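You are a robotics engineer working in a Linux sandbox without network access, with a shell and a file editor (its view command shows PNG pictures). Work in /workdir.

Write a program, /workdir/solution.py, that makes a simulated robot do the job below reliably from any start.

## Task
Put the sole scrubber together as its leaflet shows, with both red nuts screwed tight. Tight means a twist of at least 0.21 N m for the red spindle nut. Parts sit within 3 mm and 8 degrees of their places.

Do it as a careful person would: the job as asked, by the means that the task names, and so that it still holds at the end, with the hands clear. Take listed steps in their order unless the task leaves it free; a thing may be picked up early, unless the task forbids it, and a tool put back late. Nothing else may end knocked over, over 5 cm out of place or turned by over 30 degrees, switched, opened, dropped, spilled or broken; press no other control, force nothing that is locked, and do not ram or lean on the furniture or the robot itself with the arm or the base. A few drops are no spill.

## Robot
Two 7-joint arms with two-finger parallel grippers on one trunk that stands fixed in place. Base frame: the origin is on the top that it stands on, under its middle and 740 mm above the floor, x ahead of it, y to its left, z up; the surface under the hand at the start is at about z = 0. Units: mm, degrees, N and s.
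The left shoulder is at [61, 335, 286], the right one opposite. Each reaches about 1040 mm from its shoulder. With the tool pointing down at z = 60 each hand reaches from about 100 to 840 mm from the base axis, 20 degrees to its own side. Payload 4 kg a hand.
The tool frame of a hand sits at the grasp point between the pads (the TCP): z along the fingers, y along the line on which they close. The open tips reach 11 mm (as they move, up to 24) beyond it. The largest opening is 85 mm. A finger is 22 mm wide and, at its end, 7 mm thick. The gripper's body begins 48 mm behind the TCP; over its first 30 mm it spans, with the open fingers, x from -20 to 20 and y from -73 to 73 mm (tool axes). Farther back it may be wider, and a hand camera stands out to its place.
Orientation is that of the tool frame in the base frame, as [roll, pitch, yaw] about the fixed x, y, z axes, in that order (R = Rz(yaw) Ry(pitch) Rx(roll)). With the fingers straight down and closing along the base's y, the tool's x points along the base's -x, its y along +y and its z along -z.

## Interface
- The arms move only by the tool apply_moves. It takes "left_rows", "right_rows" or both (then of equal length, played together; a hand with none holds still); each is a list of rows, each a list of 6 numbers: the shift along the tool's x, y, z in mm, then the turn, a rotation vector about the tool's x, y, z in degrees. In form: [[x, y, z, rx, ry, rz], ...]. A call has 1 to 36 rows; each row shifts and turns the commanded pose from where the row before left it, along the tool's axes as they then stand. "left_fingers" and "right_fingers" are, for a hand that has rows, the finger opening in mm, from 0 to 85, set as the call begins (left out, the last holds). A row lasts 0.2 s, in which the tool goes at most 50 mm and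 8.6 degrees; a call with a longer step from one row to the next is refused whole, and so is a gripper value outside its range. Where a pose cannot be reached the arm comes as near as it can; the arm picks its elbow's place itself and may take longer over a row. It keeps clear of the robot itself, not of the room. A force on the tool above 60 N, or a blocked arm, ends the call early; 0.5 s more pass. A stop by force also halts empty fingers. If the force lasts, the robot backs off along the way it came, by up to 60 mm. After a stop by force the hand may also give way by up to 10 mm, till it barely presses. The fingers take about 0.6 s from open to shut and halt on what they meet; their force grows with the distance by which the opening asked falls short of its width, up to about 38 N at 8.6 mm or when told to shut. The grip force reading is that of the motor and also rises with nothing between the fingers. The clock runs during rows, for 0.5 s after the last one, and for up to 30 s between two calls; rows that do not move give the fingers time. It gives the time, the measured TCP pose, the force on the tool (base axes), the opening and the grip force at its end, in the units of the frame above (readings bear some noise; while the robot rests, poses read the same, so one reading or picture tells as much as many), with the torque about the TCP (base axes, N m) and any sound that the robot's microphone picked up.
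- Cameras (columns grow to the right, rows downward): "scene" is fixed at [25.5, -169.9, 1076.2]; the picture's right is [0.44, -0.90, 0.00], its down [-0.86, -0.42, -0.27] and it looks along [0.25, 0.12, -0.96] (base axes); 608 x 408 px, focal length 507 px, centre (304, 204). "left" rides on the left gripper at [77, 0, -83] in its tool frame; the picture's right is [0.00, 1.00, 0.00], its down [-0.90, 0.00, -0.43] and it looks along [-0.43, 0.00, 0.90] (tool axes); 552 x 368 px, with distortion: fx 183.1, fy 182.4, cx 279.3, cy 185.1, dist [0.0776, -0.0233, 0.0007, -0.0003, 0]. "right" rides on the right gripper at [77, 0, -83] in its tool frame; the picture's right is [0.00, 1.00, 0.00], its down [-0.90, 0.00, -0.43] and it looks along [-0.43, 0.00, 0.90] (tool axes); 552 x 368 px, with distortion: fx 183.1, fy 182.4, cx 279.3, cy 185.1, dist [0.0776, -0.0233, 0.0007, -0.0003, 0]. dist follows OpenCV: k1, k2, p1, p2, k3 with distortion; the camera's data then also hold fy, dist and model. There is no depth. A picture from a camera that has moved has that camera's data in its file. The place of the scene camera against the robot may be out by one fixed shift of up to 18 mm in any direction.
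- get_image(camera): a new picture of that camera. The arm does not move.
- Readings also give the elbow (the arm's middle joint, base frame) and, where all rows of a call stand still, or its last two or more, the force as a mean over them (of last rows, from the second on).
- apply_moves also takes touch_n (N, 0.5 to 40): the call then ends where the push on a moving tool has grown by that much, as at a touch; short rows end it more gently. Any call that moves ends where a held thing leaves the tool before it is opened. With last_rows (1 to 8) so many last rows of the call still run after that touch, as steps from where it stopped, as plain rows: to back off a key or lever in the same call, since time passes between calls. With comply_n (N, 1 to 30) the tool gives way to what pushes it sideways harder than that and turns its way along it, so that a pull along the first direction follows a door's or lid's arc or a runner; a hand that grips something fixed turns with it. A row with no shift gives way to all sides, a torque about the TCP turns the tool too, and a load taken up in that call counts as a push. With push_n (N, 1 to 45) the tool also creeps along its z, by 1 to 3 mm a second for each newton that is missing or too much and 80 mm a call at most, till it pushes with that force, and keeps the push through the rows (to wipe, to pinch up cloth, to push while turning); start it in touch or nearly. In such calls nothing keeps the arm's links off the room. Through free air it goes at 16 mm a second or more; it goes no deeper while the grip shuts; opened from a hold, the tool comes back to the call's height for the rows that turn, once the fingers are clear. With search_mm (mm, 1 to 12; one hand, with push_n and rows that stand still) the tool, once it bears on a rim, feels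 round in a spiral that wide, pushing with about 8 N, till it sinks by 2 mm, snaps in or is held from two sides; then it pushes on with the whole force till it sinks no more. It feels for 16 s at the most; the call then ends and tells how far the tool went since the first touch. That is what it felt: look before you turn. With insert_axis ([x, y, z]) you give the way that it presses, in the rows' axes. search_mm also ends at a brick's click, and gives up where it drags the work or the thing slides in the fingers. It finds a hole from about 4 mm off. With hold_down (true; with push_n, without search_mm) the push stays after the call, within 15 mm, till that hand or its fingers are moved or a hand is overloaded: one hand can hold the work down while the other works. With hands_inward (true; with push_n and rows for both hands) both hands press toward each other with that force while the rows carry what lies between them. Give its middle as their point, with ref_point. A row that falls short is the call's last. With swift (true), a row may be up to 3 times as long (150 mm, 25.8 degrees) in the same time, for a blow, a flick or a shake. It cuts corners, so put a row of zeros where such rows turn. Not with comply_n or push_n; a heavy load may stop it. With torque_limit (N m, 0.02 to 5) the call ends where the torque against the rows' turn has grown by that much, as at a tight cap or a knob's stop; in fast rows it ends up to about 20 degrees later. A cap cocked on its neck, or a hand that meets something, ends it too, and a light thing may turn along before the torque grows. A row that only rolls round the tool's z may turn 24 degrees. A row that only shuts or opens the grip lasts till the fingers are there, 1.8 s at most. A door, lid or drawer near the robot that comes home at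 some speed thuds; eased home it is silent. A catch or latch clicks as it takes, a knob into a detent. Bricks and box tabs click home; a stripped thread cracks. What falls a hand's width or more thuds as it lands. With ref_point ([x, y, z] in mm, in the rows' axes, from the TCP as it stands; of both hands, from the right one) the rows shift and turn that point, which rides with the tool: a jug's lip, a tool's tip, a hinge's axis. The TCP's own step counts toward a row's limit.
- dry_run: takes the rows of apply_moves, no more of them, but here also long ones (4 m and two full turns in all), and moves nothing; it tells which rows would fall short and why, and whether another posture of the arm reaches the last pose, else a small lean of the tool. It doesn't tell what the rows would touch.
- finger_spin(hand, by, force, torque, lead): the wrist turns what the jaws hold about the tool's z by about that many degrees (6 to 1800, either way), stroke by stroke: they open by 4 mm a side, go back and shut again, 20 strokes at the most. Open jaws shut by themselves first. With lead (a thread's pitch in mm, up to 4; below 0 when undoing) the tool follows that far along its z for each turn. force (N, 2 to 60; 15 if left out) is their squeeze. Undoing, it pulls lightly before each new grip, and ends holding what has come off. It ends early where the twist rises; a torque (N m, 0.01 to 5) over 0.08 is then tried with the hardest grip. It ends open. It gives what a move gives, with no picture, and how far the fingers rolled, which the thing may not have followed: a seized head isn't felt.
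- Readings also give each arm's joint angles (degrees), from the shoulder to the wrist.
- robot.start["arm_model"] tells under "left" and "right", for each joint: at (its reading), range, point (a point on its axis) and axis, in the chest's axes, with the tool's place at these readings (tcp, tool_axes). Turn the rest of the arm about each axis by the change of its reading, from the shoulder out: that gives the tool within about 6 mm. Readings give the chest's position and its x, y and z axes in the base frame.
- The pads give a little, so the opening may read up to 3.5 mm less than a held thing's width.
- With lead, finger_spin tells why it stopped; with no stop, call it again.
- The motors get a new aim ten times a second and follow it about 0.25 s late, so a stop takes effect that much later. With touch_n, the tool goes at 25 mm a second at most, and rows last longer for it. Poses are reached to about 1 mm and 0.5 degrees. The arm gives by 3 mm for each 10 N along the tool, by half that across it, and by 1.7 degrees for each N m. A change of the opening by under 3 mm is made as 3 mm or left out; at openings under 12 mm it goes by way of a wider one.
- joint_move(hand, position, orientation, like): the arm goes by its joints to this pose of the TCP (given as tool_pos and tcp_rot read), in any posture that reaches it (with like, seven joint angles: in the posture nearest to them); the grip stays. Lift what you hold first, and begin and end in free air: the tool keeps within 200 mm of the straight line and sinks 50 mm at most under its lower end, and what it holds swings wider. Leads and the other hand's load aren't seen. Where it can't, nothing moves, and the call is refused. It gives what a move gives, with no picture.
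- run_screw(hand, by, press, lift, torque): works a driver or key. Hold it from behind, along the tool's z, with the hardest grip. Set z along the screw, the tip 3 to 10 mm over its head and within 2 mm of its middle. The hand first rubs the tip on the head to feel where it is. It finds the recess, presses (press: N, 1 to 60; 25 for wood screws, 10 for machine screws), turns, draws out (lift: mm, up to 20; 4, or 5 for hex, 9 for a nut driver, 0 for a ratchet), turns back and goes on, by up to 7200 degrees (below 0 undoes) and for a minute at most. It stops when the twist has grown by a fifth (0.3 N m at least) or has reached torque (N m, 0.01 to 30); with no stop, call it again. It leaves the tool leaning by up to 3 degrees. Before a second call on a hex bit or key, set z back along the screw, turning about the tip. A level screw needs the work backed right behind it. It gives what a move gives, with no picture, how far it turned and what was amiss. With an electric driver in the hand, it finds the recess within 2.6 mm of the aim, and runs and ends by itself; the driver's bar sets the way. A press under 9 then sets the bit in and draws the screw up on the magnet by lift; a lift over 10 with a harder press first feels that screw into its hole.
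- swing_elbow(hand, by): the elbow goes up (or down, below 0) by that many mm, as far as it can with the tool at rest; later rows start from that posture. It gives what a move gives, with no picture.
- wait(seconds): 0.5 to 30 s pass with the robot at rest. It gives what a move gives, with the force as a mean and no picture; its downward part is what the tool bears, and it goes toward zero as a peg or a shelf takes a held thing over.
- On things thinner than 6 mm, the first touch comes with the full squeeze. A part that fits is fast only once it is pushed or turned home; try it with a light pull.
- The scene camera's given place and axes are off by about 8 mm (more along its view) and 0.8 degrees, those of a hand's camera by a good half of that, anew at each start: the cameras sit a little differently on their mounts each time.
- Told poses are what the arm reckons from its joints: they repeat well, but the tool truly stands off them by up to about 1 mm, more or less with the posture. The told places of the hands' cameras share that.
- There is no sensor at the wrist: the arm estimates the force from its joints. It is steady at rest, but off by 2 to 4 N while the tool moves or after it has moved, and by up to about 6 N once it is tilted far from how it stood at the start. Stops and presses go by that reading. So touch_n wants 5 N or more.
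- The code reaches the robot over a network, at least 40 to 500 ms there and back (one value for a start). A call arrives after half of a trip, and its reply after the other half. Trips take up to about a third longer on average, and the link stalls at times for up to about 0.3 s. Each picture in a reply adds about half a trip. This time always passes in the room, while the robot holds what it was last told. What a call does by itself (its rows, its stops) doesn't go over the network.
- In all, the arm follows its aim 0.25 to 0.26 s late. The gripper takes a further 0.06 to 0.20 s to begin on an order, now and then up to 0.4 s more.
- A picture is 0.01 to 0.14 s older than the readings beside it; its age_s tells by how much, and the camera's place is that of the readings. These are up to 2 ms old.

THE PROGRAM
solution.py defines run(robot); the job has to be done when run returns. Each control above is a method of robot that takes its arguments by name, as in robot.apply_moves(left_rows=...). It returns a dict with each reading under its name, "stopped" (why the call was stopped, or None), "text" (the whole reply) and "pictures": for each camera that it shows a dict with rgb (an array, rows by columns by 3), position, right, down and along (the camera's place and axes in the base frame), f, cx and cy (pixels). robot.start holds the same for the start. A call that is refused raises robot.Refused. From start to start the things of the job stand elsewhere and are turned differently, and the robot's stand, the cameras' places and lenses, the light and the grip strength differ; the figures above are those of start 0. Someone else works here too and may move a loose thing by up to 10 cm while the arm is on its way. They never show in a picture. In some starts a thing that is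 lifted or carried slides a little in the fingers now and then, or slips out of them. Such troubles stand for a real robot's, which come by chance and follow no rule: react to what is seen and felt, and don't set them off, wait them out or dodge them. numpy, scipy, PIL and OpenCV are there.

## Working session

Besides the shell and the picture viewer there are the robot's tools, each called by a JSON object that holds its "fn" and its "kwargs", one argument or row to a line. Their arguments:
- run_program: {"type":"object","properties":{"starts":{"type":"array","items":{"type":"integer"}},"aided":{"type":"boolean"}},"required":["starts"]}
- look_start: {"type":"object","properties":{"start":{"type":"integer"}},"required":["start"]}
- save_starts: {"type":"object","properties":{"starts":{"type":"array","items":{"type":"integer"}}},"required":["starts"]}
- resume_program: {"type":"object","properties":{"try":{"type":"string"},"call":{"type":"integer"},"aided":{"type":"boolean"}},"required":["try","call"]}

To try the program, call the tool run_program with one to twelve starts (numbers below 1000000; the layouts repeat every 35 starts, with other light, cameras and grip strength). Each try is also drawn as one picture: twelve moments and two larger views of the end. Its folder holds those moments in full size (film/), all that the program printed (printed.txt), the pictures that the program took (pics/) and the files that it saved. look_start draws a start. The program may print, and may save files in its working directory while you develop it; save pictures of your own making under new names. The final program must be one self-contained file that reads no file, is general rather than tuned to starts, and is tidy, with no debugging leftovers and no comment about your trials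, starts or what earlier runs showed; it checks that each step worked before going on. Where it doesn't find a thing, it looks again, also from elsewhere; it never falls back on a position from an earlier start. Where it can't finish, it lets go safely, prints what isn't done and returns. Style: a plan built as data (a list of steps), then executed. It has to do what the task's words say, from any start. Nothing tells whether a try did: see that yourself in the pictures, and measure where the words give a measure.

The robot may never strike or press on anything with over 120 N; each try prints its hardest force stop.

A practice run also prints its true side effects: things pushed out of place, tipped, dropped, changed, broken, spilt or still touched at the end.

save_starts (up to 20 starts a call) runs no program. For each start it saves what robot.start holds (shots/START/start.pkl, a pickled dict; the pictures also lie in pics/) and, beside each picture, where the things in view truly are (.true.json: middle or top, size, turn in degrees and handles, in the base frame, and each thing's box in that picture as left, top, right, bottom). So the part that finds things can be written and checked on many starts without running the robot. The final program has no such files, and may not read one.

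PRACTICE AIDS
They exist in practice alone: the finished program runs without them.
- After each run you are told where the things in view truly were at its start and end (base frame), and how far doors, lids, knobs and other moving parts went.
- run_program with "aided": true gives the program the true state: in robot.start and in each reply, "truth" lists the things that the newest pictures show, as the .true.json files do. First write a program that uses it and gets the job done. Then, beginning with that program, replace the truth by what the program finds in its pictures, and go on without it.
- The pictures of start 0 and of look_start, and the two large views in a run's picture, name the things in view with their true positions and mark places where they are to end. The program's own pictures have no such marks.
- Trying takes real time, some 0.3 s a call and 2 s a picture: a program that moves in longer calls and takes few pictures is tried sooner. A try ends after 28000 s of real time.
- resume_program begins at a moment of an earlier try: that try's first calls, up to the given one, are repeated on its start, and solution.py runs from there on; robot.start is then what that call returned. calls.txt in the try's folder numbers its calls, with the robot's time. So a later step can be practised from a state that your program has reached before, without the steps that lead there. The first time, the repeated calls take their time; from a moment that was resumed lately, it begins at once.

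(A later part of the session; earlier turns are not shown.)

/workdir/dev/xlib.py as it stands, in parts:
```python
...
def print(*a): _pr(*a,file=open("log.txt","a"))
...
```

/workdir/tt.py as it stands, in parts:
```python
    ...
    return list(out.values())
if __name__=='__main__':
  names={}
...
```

{"fn": "run_program", "kwargs": {
  "starts": [1,4,7,10,11,17,18,19],
  "aided": true
}}

```text
start 1: the program ran to its end; ended at 102 s after 34 calls; force stops 0; side effects: none; picture: runs/007_start1/film.png
truly, at the start (base frame, mm): black brush ring middle [411.0, 341.0, 9.0], turned -156.0 degrees; blue brush ring middle [520.0, 284.0, 9.0], turned -128.0 degrees; white brush ring middle [274.0, 167.0, 9.0], turned 42.0 degrees; flange middle [273.0, -83.0, 5.0], turned -71.0 degrees; splash guard middle [394.0, 219.0, 31.0], turned -46.0 degrees; black brush ring middle [597.0, -358.0, 9.0], turned -10.0 degrees; blue brush ring middle [357.0, -282.0, 9.0], turned -172.0 degrees; white brush ring middle [402.0, -403.0, 9.0], turned 93.0 degrees; flange middle [174.0, -130.0, 5.0], turned -111.0 degrees; flange middle [215.0, -14.0, 5.0], turned 107.0 degrees; splash guard middle [204.0, -239.0, 31.0], turned -101.0 degrees; flat sole brush middle [455.0, -278.0, 16.0], turned 152.0 degrees; red spindle nut middle [322.0, 247.0, 7.0], turned 178.0 degrees; red spindle nut middle [312.0, -358.0, 7.0], turned 71.0 degrees; scrubber leaflet middle [627.0, -25.0, 133.0], turned -89.0 degrees; worn stud middle [412.0, 420.0, 133.0], turned -90.0 degrees
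truly, at the end (base frame, mm): black brush ring middle [411.0, 341.0, 9.0], turned -156.0 degrees; blue brush ring middle [520.0, 284.0, 9.0], turned -128.0 degrees; white brush ring middle [274.0, 167.0, 9.0], turned 42.0 degrees; flange middle [273.0, -83.0, 5.0], turned -71.0 degrees; splash guard middle [394.0, 219.0, 31.0], turned -46.0 degrees; black brush ring middle [597.0, -358.0, 9.0], turned -10.0 degrees; blue brush ring middle [357.0, -282.0, 9.0], turned -172.0 degrees; white brush ring middle [402.0, -403.0, 9.0], turned 93.0 degrees; flange middle [174.0, -130.0, 5.0], turned -111.0 degrees; flange middle [215.0, -14.0, 5.0], turned 107.0 degrees; splash guard middle [204.0, -239.0, 31.0], turned -101.0 degrees; flat sole brush middle [455.0, -278.0, 16.0], turned 152.0 degrees; red spindle nut middle [322.0, 247.0, 7.0], turned 178.0 degrees; red spindle nut middle [312.0, -358.0, 7.0], turned 71.0 degrees; worn stud middle [412.0, 420.0, 133.0], turned -90.0 degrees; worn stud middle [360.0, 420.0, 133.0], turned -90.0 degrees

start 4: the program ran to its end; ended at 93 s after 34 calls; force stops 0; side effects: none; picture: runs/007_start4/film.png
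truly, at the start (base frame, mm): black brush ring middle [135.0, 185.0, 9.0], turned 12.0 degrees; blue brush ring middle [456.0, 372.0, 9.0], turned 5.0 degrees; white brush ring middle [244.0, 78.0, 9.0], turned 165.0 degrees; flange middle [308.0, 277.0, 5.0], turned -149.0 degrees; flange middle [507.0, 249.0, 5.0], turned -102.0 degrees; splash guard middle [113.0, 14.0, 31.0], turned -82.0 degrees; black brush ring middle [538.0, -295.0, 9.0], turned 47.0 degrees; blue brush ring middle [295.0, -215.0, 9.0], turned 122.0 degrees; white brush ring middle [479.0, -401.0, 9.0], turned -27.0 degrees; flange middle [305.0, -358.0, 5.0], turned -25.0 degrees; flange middle [171.0, -213.0, 5.0], turned 42.0 degrees; splash guard middle [299.0, -107.0, 31.0], turned 106.0 degrees; flat sole brush middle [209.0, -91.0, 16.0], turned 2.0 degrees; red spindle nut middle [164.0, 60.0, 7.0], turned -179.0 degrees; red spindle nut middle [181.0, -326.0, 7.0], turned -130.0 degrees; scrubber leaflet middle [631.0, -2.0, 133.0], turned -90.0 degrees
truly, at the end (base frame, mm): black brush ring middle [135.0, 185.0, 9.0], turned 12.0 degrees; blue brush ring middle [456.0, 372.0, 9.0], turned 5.0 degrees; white brush ring middle [244.0, 78.0, 9.0], turned 165.0 degrees; flange middle [308.0, 277.0, 5.0], turned -149.0 degrees; flange middle [507.0, 249.0, 5.0], turned -102.0 degrees; splash guard middle [113.0, 14.0, 31.0], turned -82.0 degrees; black brush ring middle [538.0, -295.0, 9.0], turned 47.0 degrees; blue brush ring middle [295.0, -215.0, 9.0], turned 122.0 degrees; white brush ring middle [479.0, -401.0, 9.0], turned -27.0 degrees; flange middle [305.0, -358.0, 5.0], turned -25.0 degrees; flange middle [171.0, -213.0, 5.0], turned 42.0 degrees; splash guard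 middle [299.0, -107.0, 31.0], turned 106.0 degrees; flat sole brush middle [209.0, -91.0, 16.0], turned 2.0 degrees; red spindle nut middle [164.0, 60.0, 7.0], turned -179.0 degrees; red spindle nut middle [181.0, -326.0, 7.0], turned -130.0 degrees; worn stud middle [412.0, 420.0, 133.0], turned -90.0 degrees

start 7: the program ran to its end; ended at 89 s after 34 calls; force stops 0; side effects: none; picture: runs/007_start7/film.png
truly, at the start (base frame, mm): black brush ring middle [567.0, 179.0, 9.0], turned -83.0 degrees; blue brush ring middle [359.0, 210.0, 9.0], turned -108.0 degrees; white brush ring middle [450.0, 164.0, 9.0], turned -82.0 degrees; flange middle [464.0, 290.0, 5.0], turned 86.0 degrees; flange middle [237.0, 182.0, 5.0], turned 101.0 degrees; splash guard middle [356.0, 83.0, 31.0], turned 139.0 degrees; black brush ring middle [535.0, -417.0, 9.0], turned 43.0 degrees; blue brush ring middle [213.0, -306.0, 9.0], turned 0.0 degrees; white brush ring middle [253.0, -54.0, 9.0], turned 8.0 degrees; flange middle [188.0, -214.0, 5.0], turned 39.0 degrees; flange middle [150.0, -139.0, 5.0], turned -170.0 degrees; splash guard middle [348.0, -375.0, 31.0], turned 8.0 degrees; flat sole brush middle [211.0, 59.0, 16.0], turned 78.0 degrees; red spindle nut middle [175.0, 154.0, 7.0], turned -30.0 degrees; red spindle nut middle [276.0, -448.0, 7.0], turned -50.0 degrees; worn stud middle [412.0, 320.0, 133.0], turned -90.0 degrees
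truly, at the end (base frame, mm): black brush ring middle [567.0, 179.0, 9.0], turned -83.0 degrees; blue brush ring middle [359.0, 210.0, 9.0], turned -108.0 degrees; white brush ring middle [450.0, 164.0, 9.0], turned -82.0 degrees; flange middle [464.0, 290.0, 5.0], turned 86.0 degrees; flange middle [237.0, 182.0, 5.0], turned 101.0 degrees; splash guard middle [356.0, 83.0, 31.0], turned 139.0 degrees; black brush ring middle [535.0, -417.0, 9.0], turned 43.0 degrees; blue brush ring middle [213.0, -306.0, 9.0], turned 0.0 degrees; white brush ring middle [253.0, -54.0, 9.0], turned 8.0 degrees; flange middle [188.0, -214.0, 5.0], turned 39.0 degrees; flange middle [150.0, -139.0, 5.0], turned -170.0 degrees; splash guard middle [348.0, -375.0, 31.0], turned 8.0 degrees; flat sole brush middle [211.0, 59.0, 16.0], turned 78.0 degrees; red spindle nut middle [175.0, 154.0, 7.0], turned -30.0 degrees; red spindle nut middle [276.0, -448.0, 7.0], turned -50.0 degrees; worn stud middle [412.0, 320.0, 133.0], turned -90.0 degrees

start 10: the program ran to its end; ended at 85 s after 34 calls; force stops 0; side effects: none; picture: runs/007_start10/film.png
truly, at the start (base frame, mm): black brush ring middle [159.0, 289.0, 9.0], turned -149.0 degrees; blue brush ring middle [386.0, 194.0, 9.0], turned 97.0 degrees; white brush ring middle [447.0, 297.0, 9.0], turned 62.0 degrees; flange middle [274.0, 13.0, 5.0], turned -59.0 degrees; flange middle [178.0, 70.0, 5.0], turned 61.0 degrees; splash guard middle [625.0, 269.0, 31.0], turned -96.0 degrees; black brush ring middle [623.0, -275.0, 9.0], turned 53.0 degrees; blue brush ring middle [419.0, -247.0, 9.0], turned 130.0 degrees; white brush ring middle [587.0, -431.0, 9.0], turned -124.0 degrees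; flange middle [300.0, -195.0, 5.0], turned -115.0 degrees; flange middle [237.0, -333.0, 5.0], turned 158.0 degrees; splash guard middle [423.0, -369.0, 31.0], turned 7.0 degrees; flat sole brush middle [188.0, -217.0, 16.0], turned 63.0 degrees; red spindle nut middle [300.0, 138.0, 7.0], turned 169.0 degrees; red spindle nut middle [232.0, -72.0, 7.0], turned -117.0 degrees; scrubber leaflet middle [627.0, 3.0, 133.0], turned -93.0 degrees
truly, at the end (base frame, mm): black brush ring middle [159.0, 289.0, 9.0], turned -149.0 degrees; blue brush ring middle [386.0, 194.0, 9.0], turned 97.0 degrees; white brush ring middle [447.0, 297.0, 9.0], turned 62.0 degrees; flange middle [274.0, 13.0, 5.0], turned -59.0 degrees; flange middle [178.0, 70.0, 5.0], turned 61.0 degrees; splash guard middle [625.0, 269.0, 31.0], turned -96.0 degrees; black brush ring middle [623.0, -275.0, 9.0], turned 53.0 degrees; blue brush ring middle [419.0, -247.0, 9.0], turned 130.0 degrees; white brush ring middle [587.0, -431.0, 9.0], turned -124.0 degrees; flange middle [300.0, -195.0, 5.0], turned -115.0 degrees; flange middle [237.0, -333.0, 5.0], turned 158.0 degrees; splash guard middle [423.0, -369.0, 31.0], turned 7.0 degrees; flat sole brush middle [188.0, -217.0, 16.0], turned 63.0 degrees; red spindle nut middle [300.0, 138.0, 7.0], turned 169.0 degrees; red spindle nut middle [232.0, -72.0, 7.0], turned -117.0 degrees; worn stud middle [412.0, 420.0, 133.0], turned -90.0 degrees

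start 11: the program ran to its end; ended at 86 s after 34 calls; force stops 0; side effects: none; picture: runs/007_start11/film.png
truly, at the start (base frame, mm): black brush ring middle [180.0, 190.0, 9.0], turned -99.0 degrees; blue brush ring middle [572.0, 261.0, 9.0], turned 61.0 degrees; white brush ring middle [301.0, 280.0, 9.0], turned 105.0 degrees; flange middle [219.0, 49.0, 5.0], turned -36.0 degrees; flange middle [291.0, 128.0, 5.0], turned 20.0 degrees; splash guard middle [377.0, 204.0, 31.0], turned 23.0 degrees; black brush ring middle [151.0, -65.0, 9.0], turned -177.0 degrees; blue brush ring middle [439.0, -405.0, 9.0], turned -8.0 degrees; white brush ring middle [217.0, -249.0, 9.0], turned 106.0 degrees; flange middle [475.0, -221.0, 5.0], turned 170.0 degrees; flange middle [410.0, -292.0, 5.0], turned -166.0 degrees; splash guard middle [315.0, -256.0, 31.0], turned -28.0 degrees; flat sole brush middle [297.0, -31.0, 16.0], turned -92.0 degrees; red spindle nut middle [441.0, 364.0, 7.0], turned -65.0 degrees; red spindle nut middle [291.0, -118.0, 7.0], turned 64.0 degrees; worn stud middle [412.0, 420.0, 133.0], turned -90.0 degrees
truly, at the end (base frame, mm): black brush ring middle [180.0, 190.0, 9.0], turned -99.0 degrees; blue brush ring middle [572.0, 261.0, 9.0], turned 61.0 degrees; white brush ring middle [301.0, 280.0, 9.0], turned 105.0 degrees; flange middle [219.0, 49.0, 5.0], turned -36.0 degrees; flange middle [291.0, 128.0, 5.0], turned 20.0 degrees; splash guard middle [377.0, 204.0, 31.0], turned 23.0 degrees; black brush ring middle [151.0, -65.0, 9.0], turned -177.0 degrees; blue brush ring middle [439.0, -405.0, 9.0], turned -8.0 degrees; white brush ring middle [217.0, -249.0, 9.0], turned 106.0 degrees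; flange middle [475.0, -221.0, 5.0], turned 170.0 degrees; flange middle [410.0, -292.0, 5.0], turned -166.0 degrees; splash guard middle [315.0, -256.0, 31.0], turned -28.0 degrees; flat sole brush middle [297.0, -31.0, 16.0], turned -92.0 degrees; red spindle nut middle [441.0, 364.0, 7.0], turned -65.0 degrees; red spindle nut middle [291.0, -118.0, 7.0], turned 64.0 degrees; worn stud middle [412.0, 420.0, 133.0], turned -90.0 degrees

start 17: the program ran to its end; ended at 97 s after 34 calls; force stops 0; side effects: none; picture: runs/007_start17/film.png
truly, at the start (base frame, mm): black brush ring middle [282.0, 141.0, 9.0], turned 102.0 degrees; blue brush ring middle [410.0, 156.0, 9.0], turned 101.0 degrees; white brush ring middle [327.0, 276.0, 9.0], turned -17.0 degrees; flange middle [220.0, 245.0, 5.0], turned 146.0 degrees; flange middle [191.0, 82.0, 5.0], turned -139.0 degrees; splash guard middle [579.0, 198.0, 31.0], turned 43.0 degrees; black brush ring middle [540.0, -362.0, 9.0], turned 109.0 degrees; blue brush ring middle [376.0, -377.0, 9.0], turned 49.0 degrees; white brush ring middle [268.0, -302.0, 9.0], turned -140.0 degrees; flange middle [265.0, -455.0, 5.0], turned 131.0 degrees; flange middle [384.0, -277.0, 5.0], turned -143.0 degrees; splash guard middle [134.0, -237.0, 31.0], turned 119.0 degrees; flat sole brush middle [224.0, -133.0, 16.0], turned -5.0 degrees; red spindle nut middle [160.0, -45.0, 7.0], turned 99.0 degrees; red spindle nut middle [49.0, -218.0, 7.0], turned -162.0 degrees; scrubber leaflet middle [582.0, -70.0, 133.0], turned -90.0 degrees
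truly, at the end (base frame, mm): black brush ring middle [282.0, 141.0, 9.0], turned 102.0 degrees; blue brush ring middle [410.0, 156.0, 9.0], turned 101.0 degrees; white brush ring middle [327.0, 276.0, 9.0], turned -17.0 degrees; flange middle [220.0, 245.0, 5.0], turned 146.0 degrees; flange middle [191.0, 82.0, 5.0], turned -139.0 degrees; splash guard middle [579.0, 198.0, 31.0], turned 43.0 degrees; black brush ring middle [540.0, -362.0, 9.0], turned 109.0 degrees; blue brush ring middle [376.0, -377.0, 9.0], turned 49.0 degrees; white brush ring middle [268.0, -302.0, 9.0], turned -140.0 degrees; flange middle [265.0, -455.0, 5.0], turned 131.0 degrees; flange middle [384.0, -277.0, 5.0], turned -143.0 degrees; splash guard middle [134.0, -237.0, 31.0], turned 119.0 degrees; flat sole brush middle [224.0, -133.0, 16.0], turned -5.0 degrees; red spindle nut middle [160.0, -45.0, 7.0], turned 99.0 degrees; red spindle nut middle [49.0, -218.0, 7.0], turned -162.0 degrees; worn stud middle [362.0, 370.0, 133.0], turned -90.0 degrees

start 18: the program ran to its end; ended at 100 s after 34 calls; force stops 0; side effects: none; picture: runs/007_start18/film.png
truly, at the start (base frame, mm): black brush ring middle [274.0, 168.0, 9.0], turned 36.0 degrees; blue brush ring middle [373.0, 263.0, 9.0], turned -64.0 degrees; white brush ring middle [619.0, 219.0, 9.0], turned -47.0 degrees; flange middle [228.0, -37.0, 5.0], turned -25.0 degrees; flange middle [169.0, 165.0, 5.0], turned -112.0 degrees; splash guard middle [144.0, 242.0, 31.0], turned -63.0 degrees; black brush ring middle [415.0, -321.0, 9.0], turned 46.0 degrees; blue brush ring middle [572.0, -430.0, 9.0], turned 21.0 degrees; white brush ring middle [318.0, -269.0, 9.0], turned 124.0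 degrees; flange middle [218.0, -257.0, 5.0], turned 64.0 degrees; flange middle [379.0, -462.0, 5.0], turned -96.0 degrees; splash guard middle [195.0, -452.0, 31.0], turned 82.0 degrees; flat sole brush middle [126.0, -220.0, 16.0], turned 174.0 degrees; red spindle nut middle [143.0, 28.0, 7.0], turned -123.0 degrees; red spindle nut middle [214.0, -384.0, 7.0], turned 158.0 degrees; scrubber leaflet middle [582.0, -70.0, 133.0], turned -90.0 degrees
truly, at the end (base frame, mm): black brush ring middle [274.0, 168.0, 9.0], turned 36.0 degrees; blue brush ring middle [373.0, 263.0, 9.0], turned -64.0 degrees; white brush ring middle [619.0, 219.0, 9.0], turned -47.0 degrees; flange middle [228.0, -37.0, 5.0], turned -25.0 degrees; flange middle [169.0, 165.0, 5.0], turned -112.0 degrees; splash guard middle [144.0, 242.0, 31.0], turned -63.0 degrees; black brush ring middle [415.0, -321.0, 9.0], turned 46.0 degrees; blue brush ring middle [572.0, -430.0, 9.0], turned 21.0 degrees; white brush ring middle [318.0, -269.0, 9.0], turned 124.0 degrees; flange middle [218.0, -257.0, 5.0], turned 64.0 degrees; flange middle [379.0, -462.0, 5.0], turned -96.0 degrees; splash guard middle [195.0, -452.0, 31.0], turned 82.0 degrees; flat sole brush middle [126.0, -220.0, 16.0], turned 174.0 degrees; red spindle nut middle [143.0, 28.0, 7.0], turned -123.0 degrees; red spindle nut middle [214.0, -384.0, 7.0], turned 158.0 degrees; worn stud middle [362.0, 370.0, 133.0], turned -90.0 degrees

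start 19: the program ran to its end; ended at 90 s after 34 calls; force stops 0; side effects: none; picture: runs/007_start19/film.png
truly, at the start (base frame, mm): black brush ring middle [261.0, 130.0, 9.0], turned 8.0 degrees; blue brush ring middle [471.0, 85.0, 9.0], turned 174.0 degrees; white brush ring middle [489.0, 177.0, 9.0], turned 51.0 degrees; flange middle [126.0, -54.0, 5.0], turned -6.0 degrees; flange middle [259.0, 29.0, 5.0], turned -159.0 degrees; splash guard middle [288.0, -169.0, 31.0], turned -23.0 degrees; black brush ring middle [534.0, -475.0, 9.0], turned -26.0 degrees; blue brush ring middle [437.0, -454.0, 9.0], turned -20.0 degrees; white brush ring middle [123.0, -194.0, 9.0], turned -44.0 degrees; flange middle [388.0, -337.0, 5.0], turned -75.0 degrees; flange middle [321.0, -432.0, 5.0], turned -88.0 degrees; splash guard middle [132.0, -414.0, 31.0], turned -96.0 degrees; flat sole brush middle [103.0, 131.0, 16.0], turned -13.0 degrees; red spindle nut middle [306.0, -78.0, 7.0], turned 118.0 degrees; red spindle nut middle [474.0, -372.0, 7.0], turned 131.0 degrees; scrubber leaflet middle [619.0, -150.0, 133.0], turned -90.0 degrees
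truly, at the end (base frame, mm): black brush ring middle [261.0, 130.0, 9.0], turned 8.0 degrees; blue brush ring middle [471.0, 85.0, 9.0], turned 174.0 degrees; white brush ring middle [489.0, 177.0, 9.0], turned 51.0 degrees; flange middle [126.0, -54.0, 5.0], turned -6.0 degrees; flange middle [259.0, 29.0, 5.0], turned -159.0 degrees; splash guard middle [288.0, -169.0, 31.0], turned -23.0 degrees; black brush ring middle [534.0, -475.0, 9.0], turned -26.0 degrees; blue brush ring middle [437.0, -454.0, 9.0], turned -20.0 degrees; white brush ring middle [123.0, -194.0, 9.0], turned -44.0 degrees; flange middle [388.0, -337.0, 5.0], turned -75.0 degrees; flange middle [321.0, -432.0, 5.0], turned -88.0 degrees; splash guard middle [132.0, -414.0, 31.0], turned -96.0 degrees; flat sole brush middle [103.0, 131.0, 16.0], turned -13.0 degrees; red spindle nut middle [306.0, -78.0, 7.0], turned 118.0 degrees; red spindle nut middle [474.0, -372.0, 7.0], turned 131.0 degrees; worn stud middle [412.0, 320.0, 133.0], turned -90.0 degrees
```

```bash
cd /workdir; cat > dev/v0.py <<'E'
import numpy as np, cv2, pickle, glob
from scipy.spatial.transform import Rotation as Rot
def load(s):
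    d=sorted(glob.glob(f'/workdir/runs/00[67]_start{s}'))[-1]
    return pickle.load(open(d+'/shots.pkl','rb'))
def proj(P,pos,Rc,X):
    c=(X-pos)@Rc; x=c[...,0]/c[...,2]; y=c[...,1]/c[...,2]; k1,k2,p1,p2,k3=P['dist']; r2=x*x+y*y
    g=1+r2*(k1+r2*(k2+r2*k3))
    return np.stack([P['f']*(x*g+2*p1*x*y+p2*(r2+2*x*x))+P['cx'],P['fy']*(y*g+p1*(r2+2*y*y)+2*p2*x*y)+P['cy']],-1),(c[...,2]>0)&(r2<3.2)
def ortho(P,x0,x1,y0,y1,z,res,pos=None,Rc=None):
    if pos is None: pos=P['position']; Rc=np.c_[P['right'],P['down'],P['along']]
    X,Y=np.meshgrid(np.arange(x1,x0,-res),np.arange(y1,y0,-res),indexing='ij')
    uv,ok=proj(P,pos,Rc,np.stack([X,Y,np.full_like(X,z,dtype=float)],-1)); uv[~ok]=-9
    return cv2.remap(P['rgb'],uv[...,0].astype(np.float32),uv[...,1].astype(np.float32),cv2.INTER_CUBIC)
E
cat > /tmp/t.py <<'E'
exec(open('dev/v0.py').read())
sh=load(0); L=[]
for x in sh[:4]:
    o=ortho(x['pic'],320,500,-190,150,58,0.4)[...,::-1].copy(); o=(255*(o/200.).clip(0,1)**.6).astype(np.uint8)
    for y in range(-180,150,20): cv2.line(o,(int((150-y)/.4),0),(int((150-y)/.4),12),(0,255,255)); cv2.putText(o,str(y),(int((150-y)/.4),24),0,.35,(0,255,255))
    for y in range(320,500,20): cv2.line(o,(0,int((500-y)/.4)),(12,int((500-y)/.4)),(0,255,255)); cv2.putText(o,str(y),(12,int((500-y)/.4)),0,.35,(0,255,255))
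    L.append(o)
cv2.imwrite('viz/m1.png',np.vstack([np.hstack(L[:2]),np.hstack(L[2:])]))
E
python3 /tmp/t.py
```

```text
(no output)
```

View /workdir/viz/m1.png

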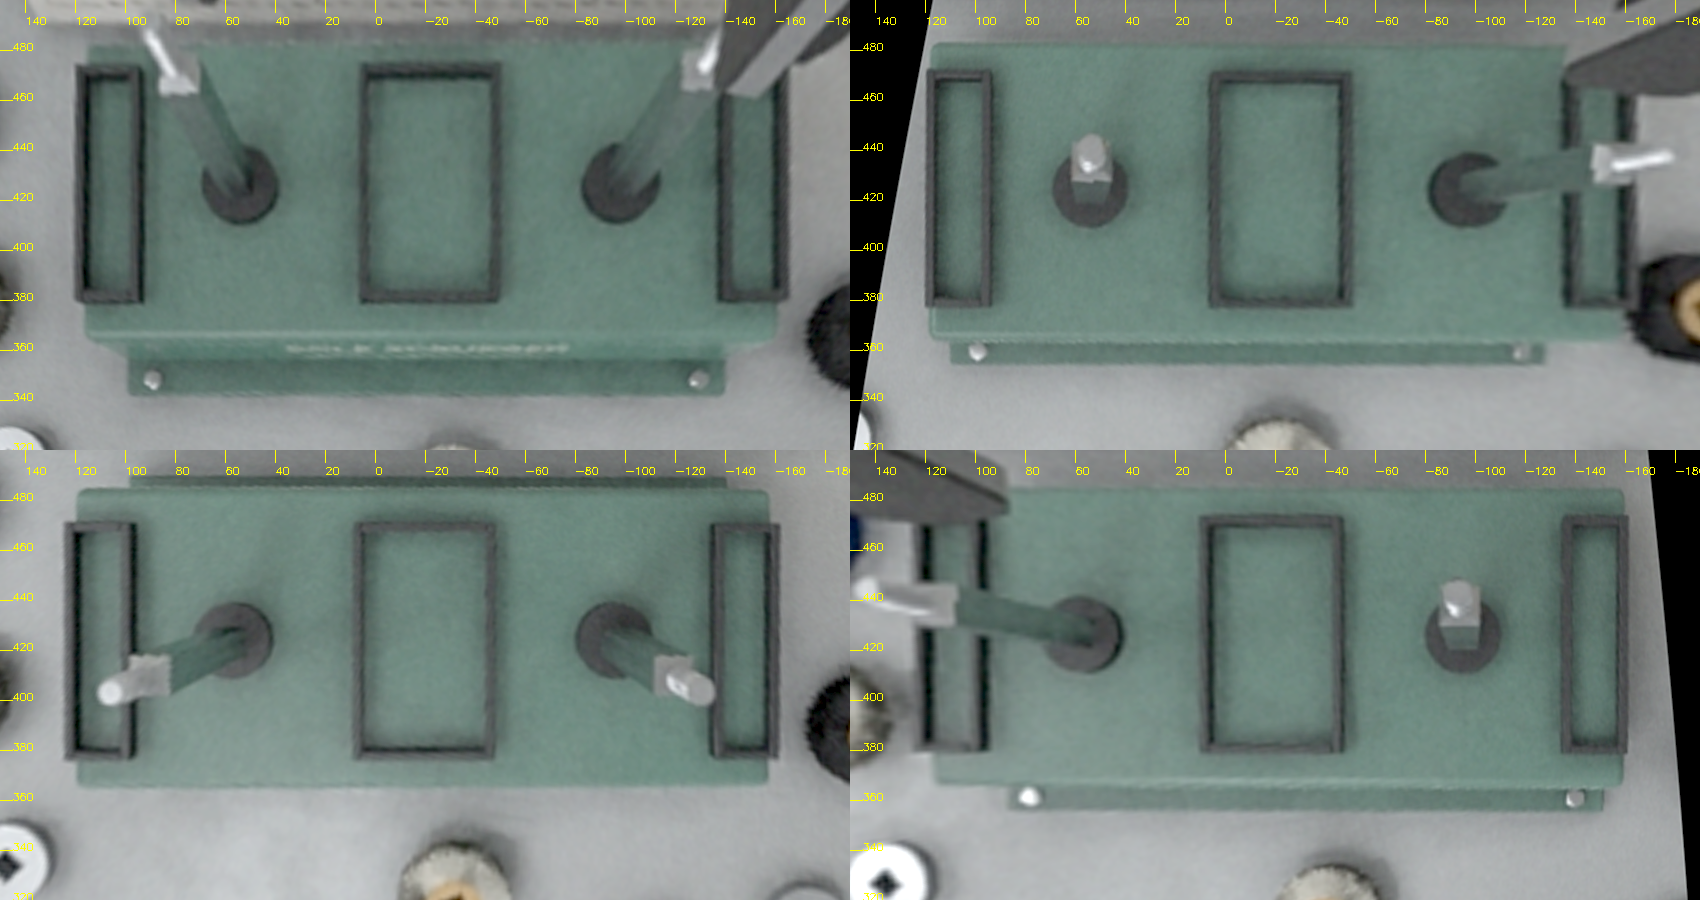

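```bash
cd /workdir; cat >> dev/v0.py <<'E'
from scipy.optimize import least_squares
def rp(r,h): return np.array(r[h+'_tool_pos'],float), Rot.from_euler('xyz',r[h+'_tcp_rot'],degrees=True).as_matrix()
M0=Rot.from_euler('xyz',[-25.5,0,90],degrees=True).as_matrix()
def campose(x,m,mode):
    if mode=='cmd': p,R=x['cmd']
    elif mode=='read': p,R=rp(x['last'],x['cam'])
    elif mode=='cam':
        P=x['pic']; R=np.c_[P['right'],P['down'],P['along']]@M0.T; p=P['position']-R@[77,0,-83]
    return p+R@(np.array([77,0,-83])+m[:3]), R@M0@Rot.from_rotvec(m[3:6],degrees=True).as_matrix()
def fingers_mask():
    m=np.ones((368,552),np.uint8)
    cv2.fillPoly(m,[np.array([(0,345),(75,275),(135,255),(185,212),(228,208),(228,250),(205,300),(225,305),(340,305),(355,300),(332,250),(332,208),(375,212),(425,255),(485,275),(552,330),(552,368),(0,368)])],0)
    m[:3]=0;m[:,:3]=0;m[:,-3:]=0
    return m
FM=fingers_mask()
def edges(img,uv,n,reach,sign):
    s=np.arange(-reach-1,reach+1.01,.25); pts=(uv[:,None]+s[None,:,None]*n[:,None]).astype(np.float32)
    pr=cv2.remap(img,pts[...,0],pts[...,1],cv2.INTER_CUBIC); g=(pr[:,4:]-pr[:,:-4])*sign; s=s[2:-2]
    k=g[:,1:-1].argmax(1)+1; i=np.arange(len(k)); a,b,c=g[i,k-1],g[i,k],g[i,k+1]
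    off=s[k]+.25*np.clip(.5*(a-c)/np.minimum(a-2*b+c,-1e-6),-1,1)
    return uv+off[:,None]*n,b
def inside(uv,ok):
    u=np.clip(uv[:,0],0,551).astype(int); v=np.clip(uv[:,1],0,367).astype(int); return ok&(FM[v,u]>0)
def truths(sh):
    T={}
    for x in sh:
        for t in x['r']['truth']: T[(t['name'],tuple(t['centre']))]=t
    return list(T.values())
E
cat > dev/caltruth.py <<'E'
exec(open('dev/v0.py').read())
np.set_printoptions(precision=2,suppress=True,linewidth=200)
out={}
for s in (0,2,8,13,1,4,7,10,11,17,18,19):
  sh=load(s); T=truths(sh)
  for h in ('right','left'):
    obs=[]
    for x in sh:
        if x['cam']!=h: continue
        P=x['pic']; im=P['rgb'].astype(np.float32)
        for t in T:
            if not('ring' in t['name'] and 'white' not in t['name']): continue
            c=np.array([*t['centre'][:2],18.]); pos,Rc=campose(x,np.zeros(6),'cmd')
            uv,ok=proj(P,pos,Rc,c+np.array([[0,0,0],[30,30,0],[-30,30,0],[30,-30,0],[-30,-30,0]]))
            if not inside(uv,ok).all(): continue
            o=ortho(P,c[0]-30,c[0]+30,c[1]-30,c[1]+30,18,.5,pos,Rc).astype(np.float32)
            w=cv2.GaussianBlur(o[...,0],(0,0),1); col=cv2.GaussianBlur(o[...,0]-o[...,2],(0,0),1)
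            m=(col>.5*col.max()).astype(np.uint8); cs,_=cv2.findContours(m,0,1); cc=max(cs,key=cv2.contourArea)
            if len(cc)<20: continue
            (u,v),(a,b),_=cv2.fitEllipse(cc)
            if abs(a-b)>4 or not 48<a<60: continue
            c2=c+[30-v*.5,30-u*.5,0]
            A=np.linspace(0,6.28,32,endpoint=False); N=np.c_[np.cos(A),np.sin(A),0*A]
            uv,_=proj(P,pos,Rc,c2+13.5*N); tg=proj(P,pos,Rc,c2+13.5*N+.1*np.c_[-N[:,1],N[:,0],0*A])[0]-uv; n=np.c_[tg[:,1],-tg[:,0]]; n/=np.linalg.norm(n,axis=1)[:,None]
            n*=np.sign(((proj(P,pos,Rc,c2+14*N)[0]-uv)*n).sum(1))[:,None]
            e,g=edges(im[...,0],uv,n,1.5,-1)
            obs.append((x,c,N,e,n))
    line=f'{s} {h} n={len(obs)}'
    for mode in ('cmd','read','cam'):
      for withf in ((0,1) if mode=='cmd' else (0,)):
        def res(m):
            r=[]
            for x,c,N,e,n in obs:
                P=dict(x['pic']); 
                if withf: P['f']*=1+m[7]; P['fy']*=1+m[7]
                uv,_=proj(P,*campose(x,m,mode),c+m[6]*N); r.append(((uv-e)*n).sum(1))
            return np.concatenate(r)
        f=least_squares(res,[0,0,0,0,0,0,13.5,0],loss='soft_l1',f_scale=.3,x_scale=[1,1,1,.2,.2,.2,1,.01])
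        line+=f' | {mode}{withf} {np.median(np.abs(f.fun)):.3f}'
        if mode=='cmd': line+=f' {f.x[:7]}' if not withf else f' f{100*f.x[7]:.1f}%'
        if mode=='cmd' and not withf: out[s,h]=f.x[:6]
    print(line)
pickle.dump(out,open('dev/mounts.pkl','wb'))
E
python3 dev/caltruth.py
```

```text
0 right n=15 | cmd0 0.306 [ 4.99 -1.63 -8.55  0.06  0.52  0.2  14.27] | cmd1 0.288 f-2.2% | read0 0.186 | cam0 0.229
0 left n=12 | cmd0 0.320 [-7.54 -3.03  2.82 -0.31  0.28 -0.22 14.52] | cmd1 0.256 f-2.0% | read0 0.151 | cam0 0.173
2 right n=17 | cmd0 0.449 [-5.11  4.22  0.04  0.01 -0.35  0.17 14.33] | cmd1 0.444 f-2.2% | read0 0.207 | cam0 0.303
2 left n=14 | cmd0 0.306 [-2.65 -2.07 -3.8  -0.21  0.24  0.31 14.37] | cmd1 0.277 f1.5% | read0 0.199 | cam0 0.165
8 right n=7 | cmd0 0.261 [ 1.7   0.12  4.75 -0.66 -0.13  0.08 14.3 ] | cmd1 0.240 f-2.3% | read0 0.204 | cam0 0.585
8 left n=10 | cmd0 0.224 [ 3.78  2.92 -1.37 -0.04  0.45 -0.36 14.24] | cmd1 0.228 f0.9% | read0 0.200 | cam0 0.257
13 right n=8 | cmd0 0.180 [ 5.04 -3.08 -7.91 -0.03  0.22  0.2  14.4 ] | cmd1 0.192 f1.5% | read0 0.162 | cam0 0.337
13 left n=9 | cmd0 0.283 [ -4.13  -1.59 -11.43   0.16   0.18   0.01  14.3 ] | cmd1 0.287 f-1.8% | read0 0.347 | cam0 0.188
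1 right n=10 | cmd0 0.359 [-2.01  1.02  6.87 -1.05  0.06 -0.28 14.22] | cmd1 0.318 f-4.2% | read0 0.202 | cam0 0.278
1 left n=10 | cmd0 0.235 [-4.06 -1.34  4.96 -0.43  0.37 -0.07 14.21] | cmd1 0.206 f0.8% | read0 0.174 | cam0 0.173
4 right n=8 | cmd0 0.254 [-1.55 -1.48  9.59  0.01 -0.18  0.26 14.43] | cmd1 0.273 f-1.9% | read0 0.273 | cam0 0.372
4 left n=9 | cmd0 0.405 [  4.68   3.85 -10.17  -0.4   -0.8   -0.81  14.16] | cmd1 0.313 f-3.1% | read0 0.292 | cam0 0.440
7 right n=10 | cmd0 0.168 [-1.49  2.18 -2.94 -0.18 -0.37 -0.05 14.28] | cmd1 0.167 f-0.3% | read0 0.147 | cam0 0.270
7 left n=10 | cmd0 0.247 [ 2.67  4.44 -1.37 -0.35 -0.46 -0.05 14.42] | cmd1 0.259 f-0.9% | read0 0.177 | cam0 0.283
10 right n=10 | cmd0 0.271 [ 4.04  0.55 -7.65 -0.18 -0.51  0.12 14.79] | cmd1 0.272 f0.0% | read0 0.229 | cam0 0.202
10 left n=12 | cmd0 0.267 [-2.06  1.36 -1.82 -0.22 -0.16 -0.42 14.16] | cmd1 0.261 f-0.7% | read0 0.190 | cam0 0.373
11 right n=11 | cmd0 0.230 [ 4.44  3.15  1.33  0.01  0.29 -0.15 14.38] | cmd1 0.217 f-1.0% | read0 0.173 | cam0 0.322
11 left n=7 | cmd0 0.363 [ 0.84  1.17  3.67  0.05  0.35  0.19 14.72] | cmd1 0.292 f-2.7% | read0 0.217 | cam0 0.228
17 right n=11 | cmd0 0.493 [ 7.05  3.04 -7.98 -0.16  0.07 -0.49 14.2 ] | cmd1 0.398 f3.9% | read0 0.173 | cam0 0.344
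17 left n=10 | cmd0 0.330 [-1.14 -3.61  3.62  0.24  0.73 -0.2  14.55] | cmd1 0.309 f-1.2% | read0 0.229 | cam0 0.385
18 right n=10 | cmd0 0.390 [-0.5   5.37  4.47  0.12 -0.83 -0.39 14.38] | cmd1 0.350 f2.8% | read0 0.289 | cam0 0.214
18 left n=14 | cmd0 0.345 [-3.06 -0.56 -1.06  0.27  0.22 -0.18 14.51] | cmd1 0.278 f3.2% | read0 0.251 | cam0 0.338
19 right n=9 | cmd0 0.245 [ 0.66  4.66 -7.07  0.63 -0.17 -0.43 14.15] | cmd1 0.227 f1.6% | read0 0.267 | cam0 0.245
19 left n=8 | cmd0 0.398 [ 0.27 -3.99  0.37 -1.13  0.43  0.55 14.57] | cmd1 0.427 f-0.9% | read0 0.409 | cam0 0.339
```

```bash
cd /workdir; cat > dev/hmodel.py <<'E'
exec(open('dev/v0.py').read())
import re,ast
from scipy.sparse import lil_matrix
np.set_printoptions(precision=2,suppress=True,linewidth=200)
mounts=pickle.load(open('dev/mounts.pkl','rb'))
names='zt zd ax ay t sy bx by rc zc sp'.split()
G0=np.array([58,50,46,26,3.5,133,46,10,16,54,77.])
def model(G):
    zt,zd,ax,ay,t,sy,bx,by,rc,zc,sp=G; X=[];N=[];K=[]
    for cy,hx,hy in ((0,ax,ay),(sy,bx,by),(-sy,bx,by)):
        for n in ((1,0),(-1,0),(0,1),(0,-1)):
            n=np.array(n+(0,),float); tg=np.array([-n[1],n[0],0]); half=abs(n@[hx,hy,0]); L=abs(tg@[hx,hy,0])
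            cnt=12 if n[1] else (6 if cy==0 else 2)
            for a in np.linspace(-1,1,cnt)*(L-5):
                for off,sg in ((half,-1),(half+t,1)):
                    for z,k in ((zt,0),(zd,1)):
                        X.append(n*off+tg*a+[0,cy,z]); N.append(sg*n); K.append(k)
    for cy in (sp,-sp):
        for a in np.linspace(0,6.283,20,endpoint=False):
            n=np.array([np.cos(a),np.sin(a),0]); X.append(n*rc+[0,cy,zc]); N.append(n); K.append(0)
    return np.array(X),np.array(N),np.array(K)
def world(X,hp): return X@Rot.from_euler('z',hp[2],degrees=True).as_matrix().T+[hp[0],hp[1],0]
def measure(x,m,hp,G,reach):
    X,N,K=model(G); P=x['pic']; pos,Rc=campose(x,m,'read'); W=world(X,hp); Nw=world(N,[0,0,hp[2]])
    facing=((pos-W)*Nw).sum(1); uv,ok=proj(P,pos,Rc,W)
    ok=inside(uv,ok)&np.where(K==0,facing<0,facing>15)
    for cy in (G[-1],-G[-1]):
        S,_=proj(P,pos,Rc,world(np.array([[0,cy,z] for z in np.linspace(55,155,30)]),hp))
        ok&=np.linalg.norm(uv[:,None]-S,axis=2).min(1)>9
    tg=proj(P,pos,Rc,W+.1*np.c_[-Nw[:,1],Nw[:,0],0*K])[0]-uv; n=np.c_[tg[:,1],-tg[:,0]]; n/=np.linalg.norm(n,axis=1)[:,None]
    n*=np.sign(((proj(P,pos,Rc,W+Nw)[0]-uv)*n).sum(1))[:,None]
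    i=np.nonzero(ok)[0]; e,g=edges(P['rgb'][...,1].astype(np.float32),uv[i],n[i],reach,1); k=g>.4*np.median(g)
    return i[k],e[k],n[i][k]
if __name__=='__main__':
  allG=[]; HP={}
  for s in (0,2,8,13,1,4,7,10,11,17,18,19):
    sh=[x for x in load(s) if x['tag']=='cal']; hp=np.array([sh[0]['cmd'][0][0]+39,sh[0]['cmd'][0][1],0]); G=G0.copy()
    best=None
    for yaw in np.arange(-9,10,1.5):
      for dx in range(-12,13,3):
        for dy in range(-12,13,3):
            X,N,K=model(G0) if best is None else (X,N,K); sc=0
            for x in sh[::3]:
                uv,ok=proj(x['pic'],*campose(x,mounts[s,x['cam']],'read'),world((X-1.7*N)[K==0],hp+[dx,dy,yaw])); uv=uv.clip(0,[551,367]).astype(int); sc+=x['pic']['rgb'][uv[:,1],uv[:,0],1].clip(0,70).mean()
            if best is None or sc<best[0]: best=(sc,hp+[dx,dy,yaw])
    v=np.r_[G,best[1],mounts[s,'right'],mounts[s,'left']]; v0=v.copy(); ng=len(G)
    mo=lambda v,x: v[ng+3:ng+9] if x['cam']=='right' else v[ng+9:]
    for reach in (3,2,1.2,1):
        obs=[measure(x,mo(v,x),v[ng:ng+3],v[:ng],reach) for x in sh]
        def res(v):
            W=world(model(v[:ng])[0],v[ng:ng+3])
            return np.concatenate([((proj(x['pic'],*campose(x,mo(v,x),'read'),W[i])[0]-e)*n).sum(1) for x,(i,e,n) in zip(sh,obs)]+[np.repeat((v[ng+3:]-v0[ng+3:])*np.tile([.02,.02,.2,.05,.05,.05],2),20)])
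        f=least_squares(res,v,loss='soft_l1',f_scale=.3,max_nfev=12); v=f.x
    print(s,v[:ng],v[ng:ng+3],np.median(np.abs(f.fun)).round(2),v[ng+3:]-v0[ng+3:]); allG.append(v[:ng]); HP[s]=(v[ng:ng+3],v[ng+3:ng+9],v[ng+9:])
  print(names,np.mean(allG,0),np.std(allG,0)); pickle.dump(HP,open('dev/hp.pkl','wb'))
E
time python3 dev/hmodel.py
```

```text
0 [ 43.56  39.22  47.67  26.72   4.82 141.85  47.57   9.89  16.7   43.82  84.09] [430.43 -19.42   0.77] 0.13 [ 5.99 -2.26 -0.25 -0.36  0.49 -0.63  3.42  0.4   0.19 -0.01  0.1  -0.83]
2 [ 52.65  48.5   45.84  25.68   4.67 136.49  45.77   9.44  16.15  52.56  80.92] [378.29  29.68  -0.06] 0.12 [ 1.84 -1.79 -0.14 -0.2   0.28  0.05  0.88  0.86  0.13 -0.1  -0.19 -0.04]
8 [ 38.37  33.81  49.51  27.34   4.54 143.95  49.99  10.27  23.12   5.68  82.7 ] [ 410.51 -168.83    3.27] 0.42 [ 1.96 -2.03 -0.47  0.67  0.39 -0.6   3.65 -0.01  0.46  0.36  0.18 -1.31]
13 [ 25.93  21.32  50.89  28.49   5.05 151.17  50.53  10.58  17.73  26.41  89.58] [433.73  30.47   2.94] 0.24 [11.9  -0.88 -1.17 -0.19  0.65 -2.35 11.05 -3.27  1.2  -0.33  1.24 -3.19]
1 [ 44.5   39.66  47.45  26.58   4.68 140.9   47.49   9.83  16.7   44.28  83.51] [429.45 -19.38   1.33] 0.15 [ 1.33 -2.32 -0.18  0.35  0.67 -1.02  3.11 -0.13  0.22 -0.06  0.28 -1.39]
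4 [ 17.91  12.99  52.28  29.27   5.27 155.48  52.01  10.8   18.39  17.7   92.07] [433.43 -20.21   1.55] 0.19 [ 8.89 -4.46  0.27  0.38  0.93 -1.73 14.08 -2.04 -0.23 -0.24  0.48 -0.96]
7 [ 44.42  40.03  47.37  26.52   4.75 140.92  47.36   9.82  16.65  44.17  83.58] [ 429.55 -120.06    0.52] 0.11 [ 2.74 -1.95  0.39  0.11  0.43 -0.42  2.27 -2.06 -0.4   0.11  0.44 -0.53]
10 [ 49.93  45.86  46.23  25.92   4.67 137.62  46.03   9.55  16.23  50.5   81.44] [428.67 -20.64  -0.47] 0.19 [ 0.44 -2.73 -0.2   0.19  0.31  0.17  1.92  1.31  0.2  -0.11 -0.31  0.51]
11 [ 78.66  75.44  40.78  22.86   4.24 121.6   40.59   8.41  14.4   78.73  71.99] [425.62 -20.21   0.6 ] 0.23 [-8.66 -1.24 -0.29  0.1   0.34 -0.67 -9.11  0.13  0.32  0.29 -0.07 -0.23]
17 [ 34.16  29.44  51.13  27.55   4.97 146.87  48.91  10.14  20.81  38.75  85.27] [403.79 -70.64  -1.42] 0.19 [ 7.64  4.09 -0.1  -0.1  -0.97  1.94  6.68  2.    0.09  0.   -0.55  0.84]
18 [ 36.04  31.64  49.    27.45   5.06 146.08  48.96  10.07  17.13  36.37  86.6 ] [380.16 -70.87   0.27] 0.15 [ 3.64 -4.47 -0.72  0.35  0.67 -0.02  7.63  3.7   0.75 -0.29 -0.52 -0.2 ]
19 [ 52.8   48.94  45.98  25.74   4.73 136.93  46.01   9.45  16.1   53.41  81.14] [ 428.97 -119.37    2.64] 0.2 [ 6.18 -5.25  0.19 -0.82  1.34 -2.2  -2.54  1.36 -0.19  0.64  0.65 -2.64]
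['zt', 'zd', 'ax', 'ay', 't', 'sy', 'bx', 'by', 'rc', 'zc', 'sp'] [ 43.24  38.9   47.84  26.68   4.79 141.66  47.6    9.85  17.51  41.03  83.57] [14.67 15.08  2.95  1.55  0.26  8.18  2.81  0.6   2.25 17.94  4.77]
real	0m27.317s
user	0m47.988s
sys	0m0.104s
```

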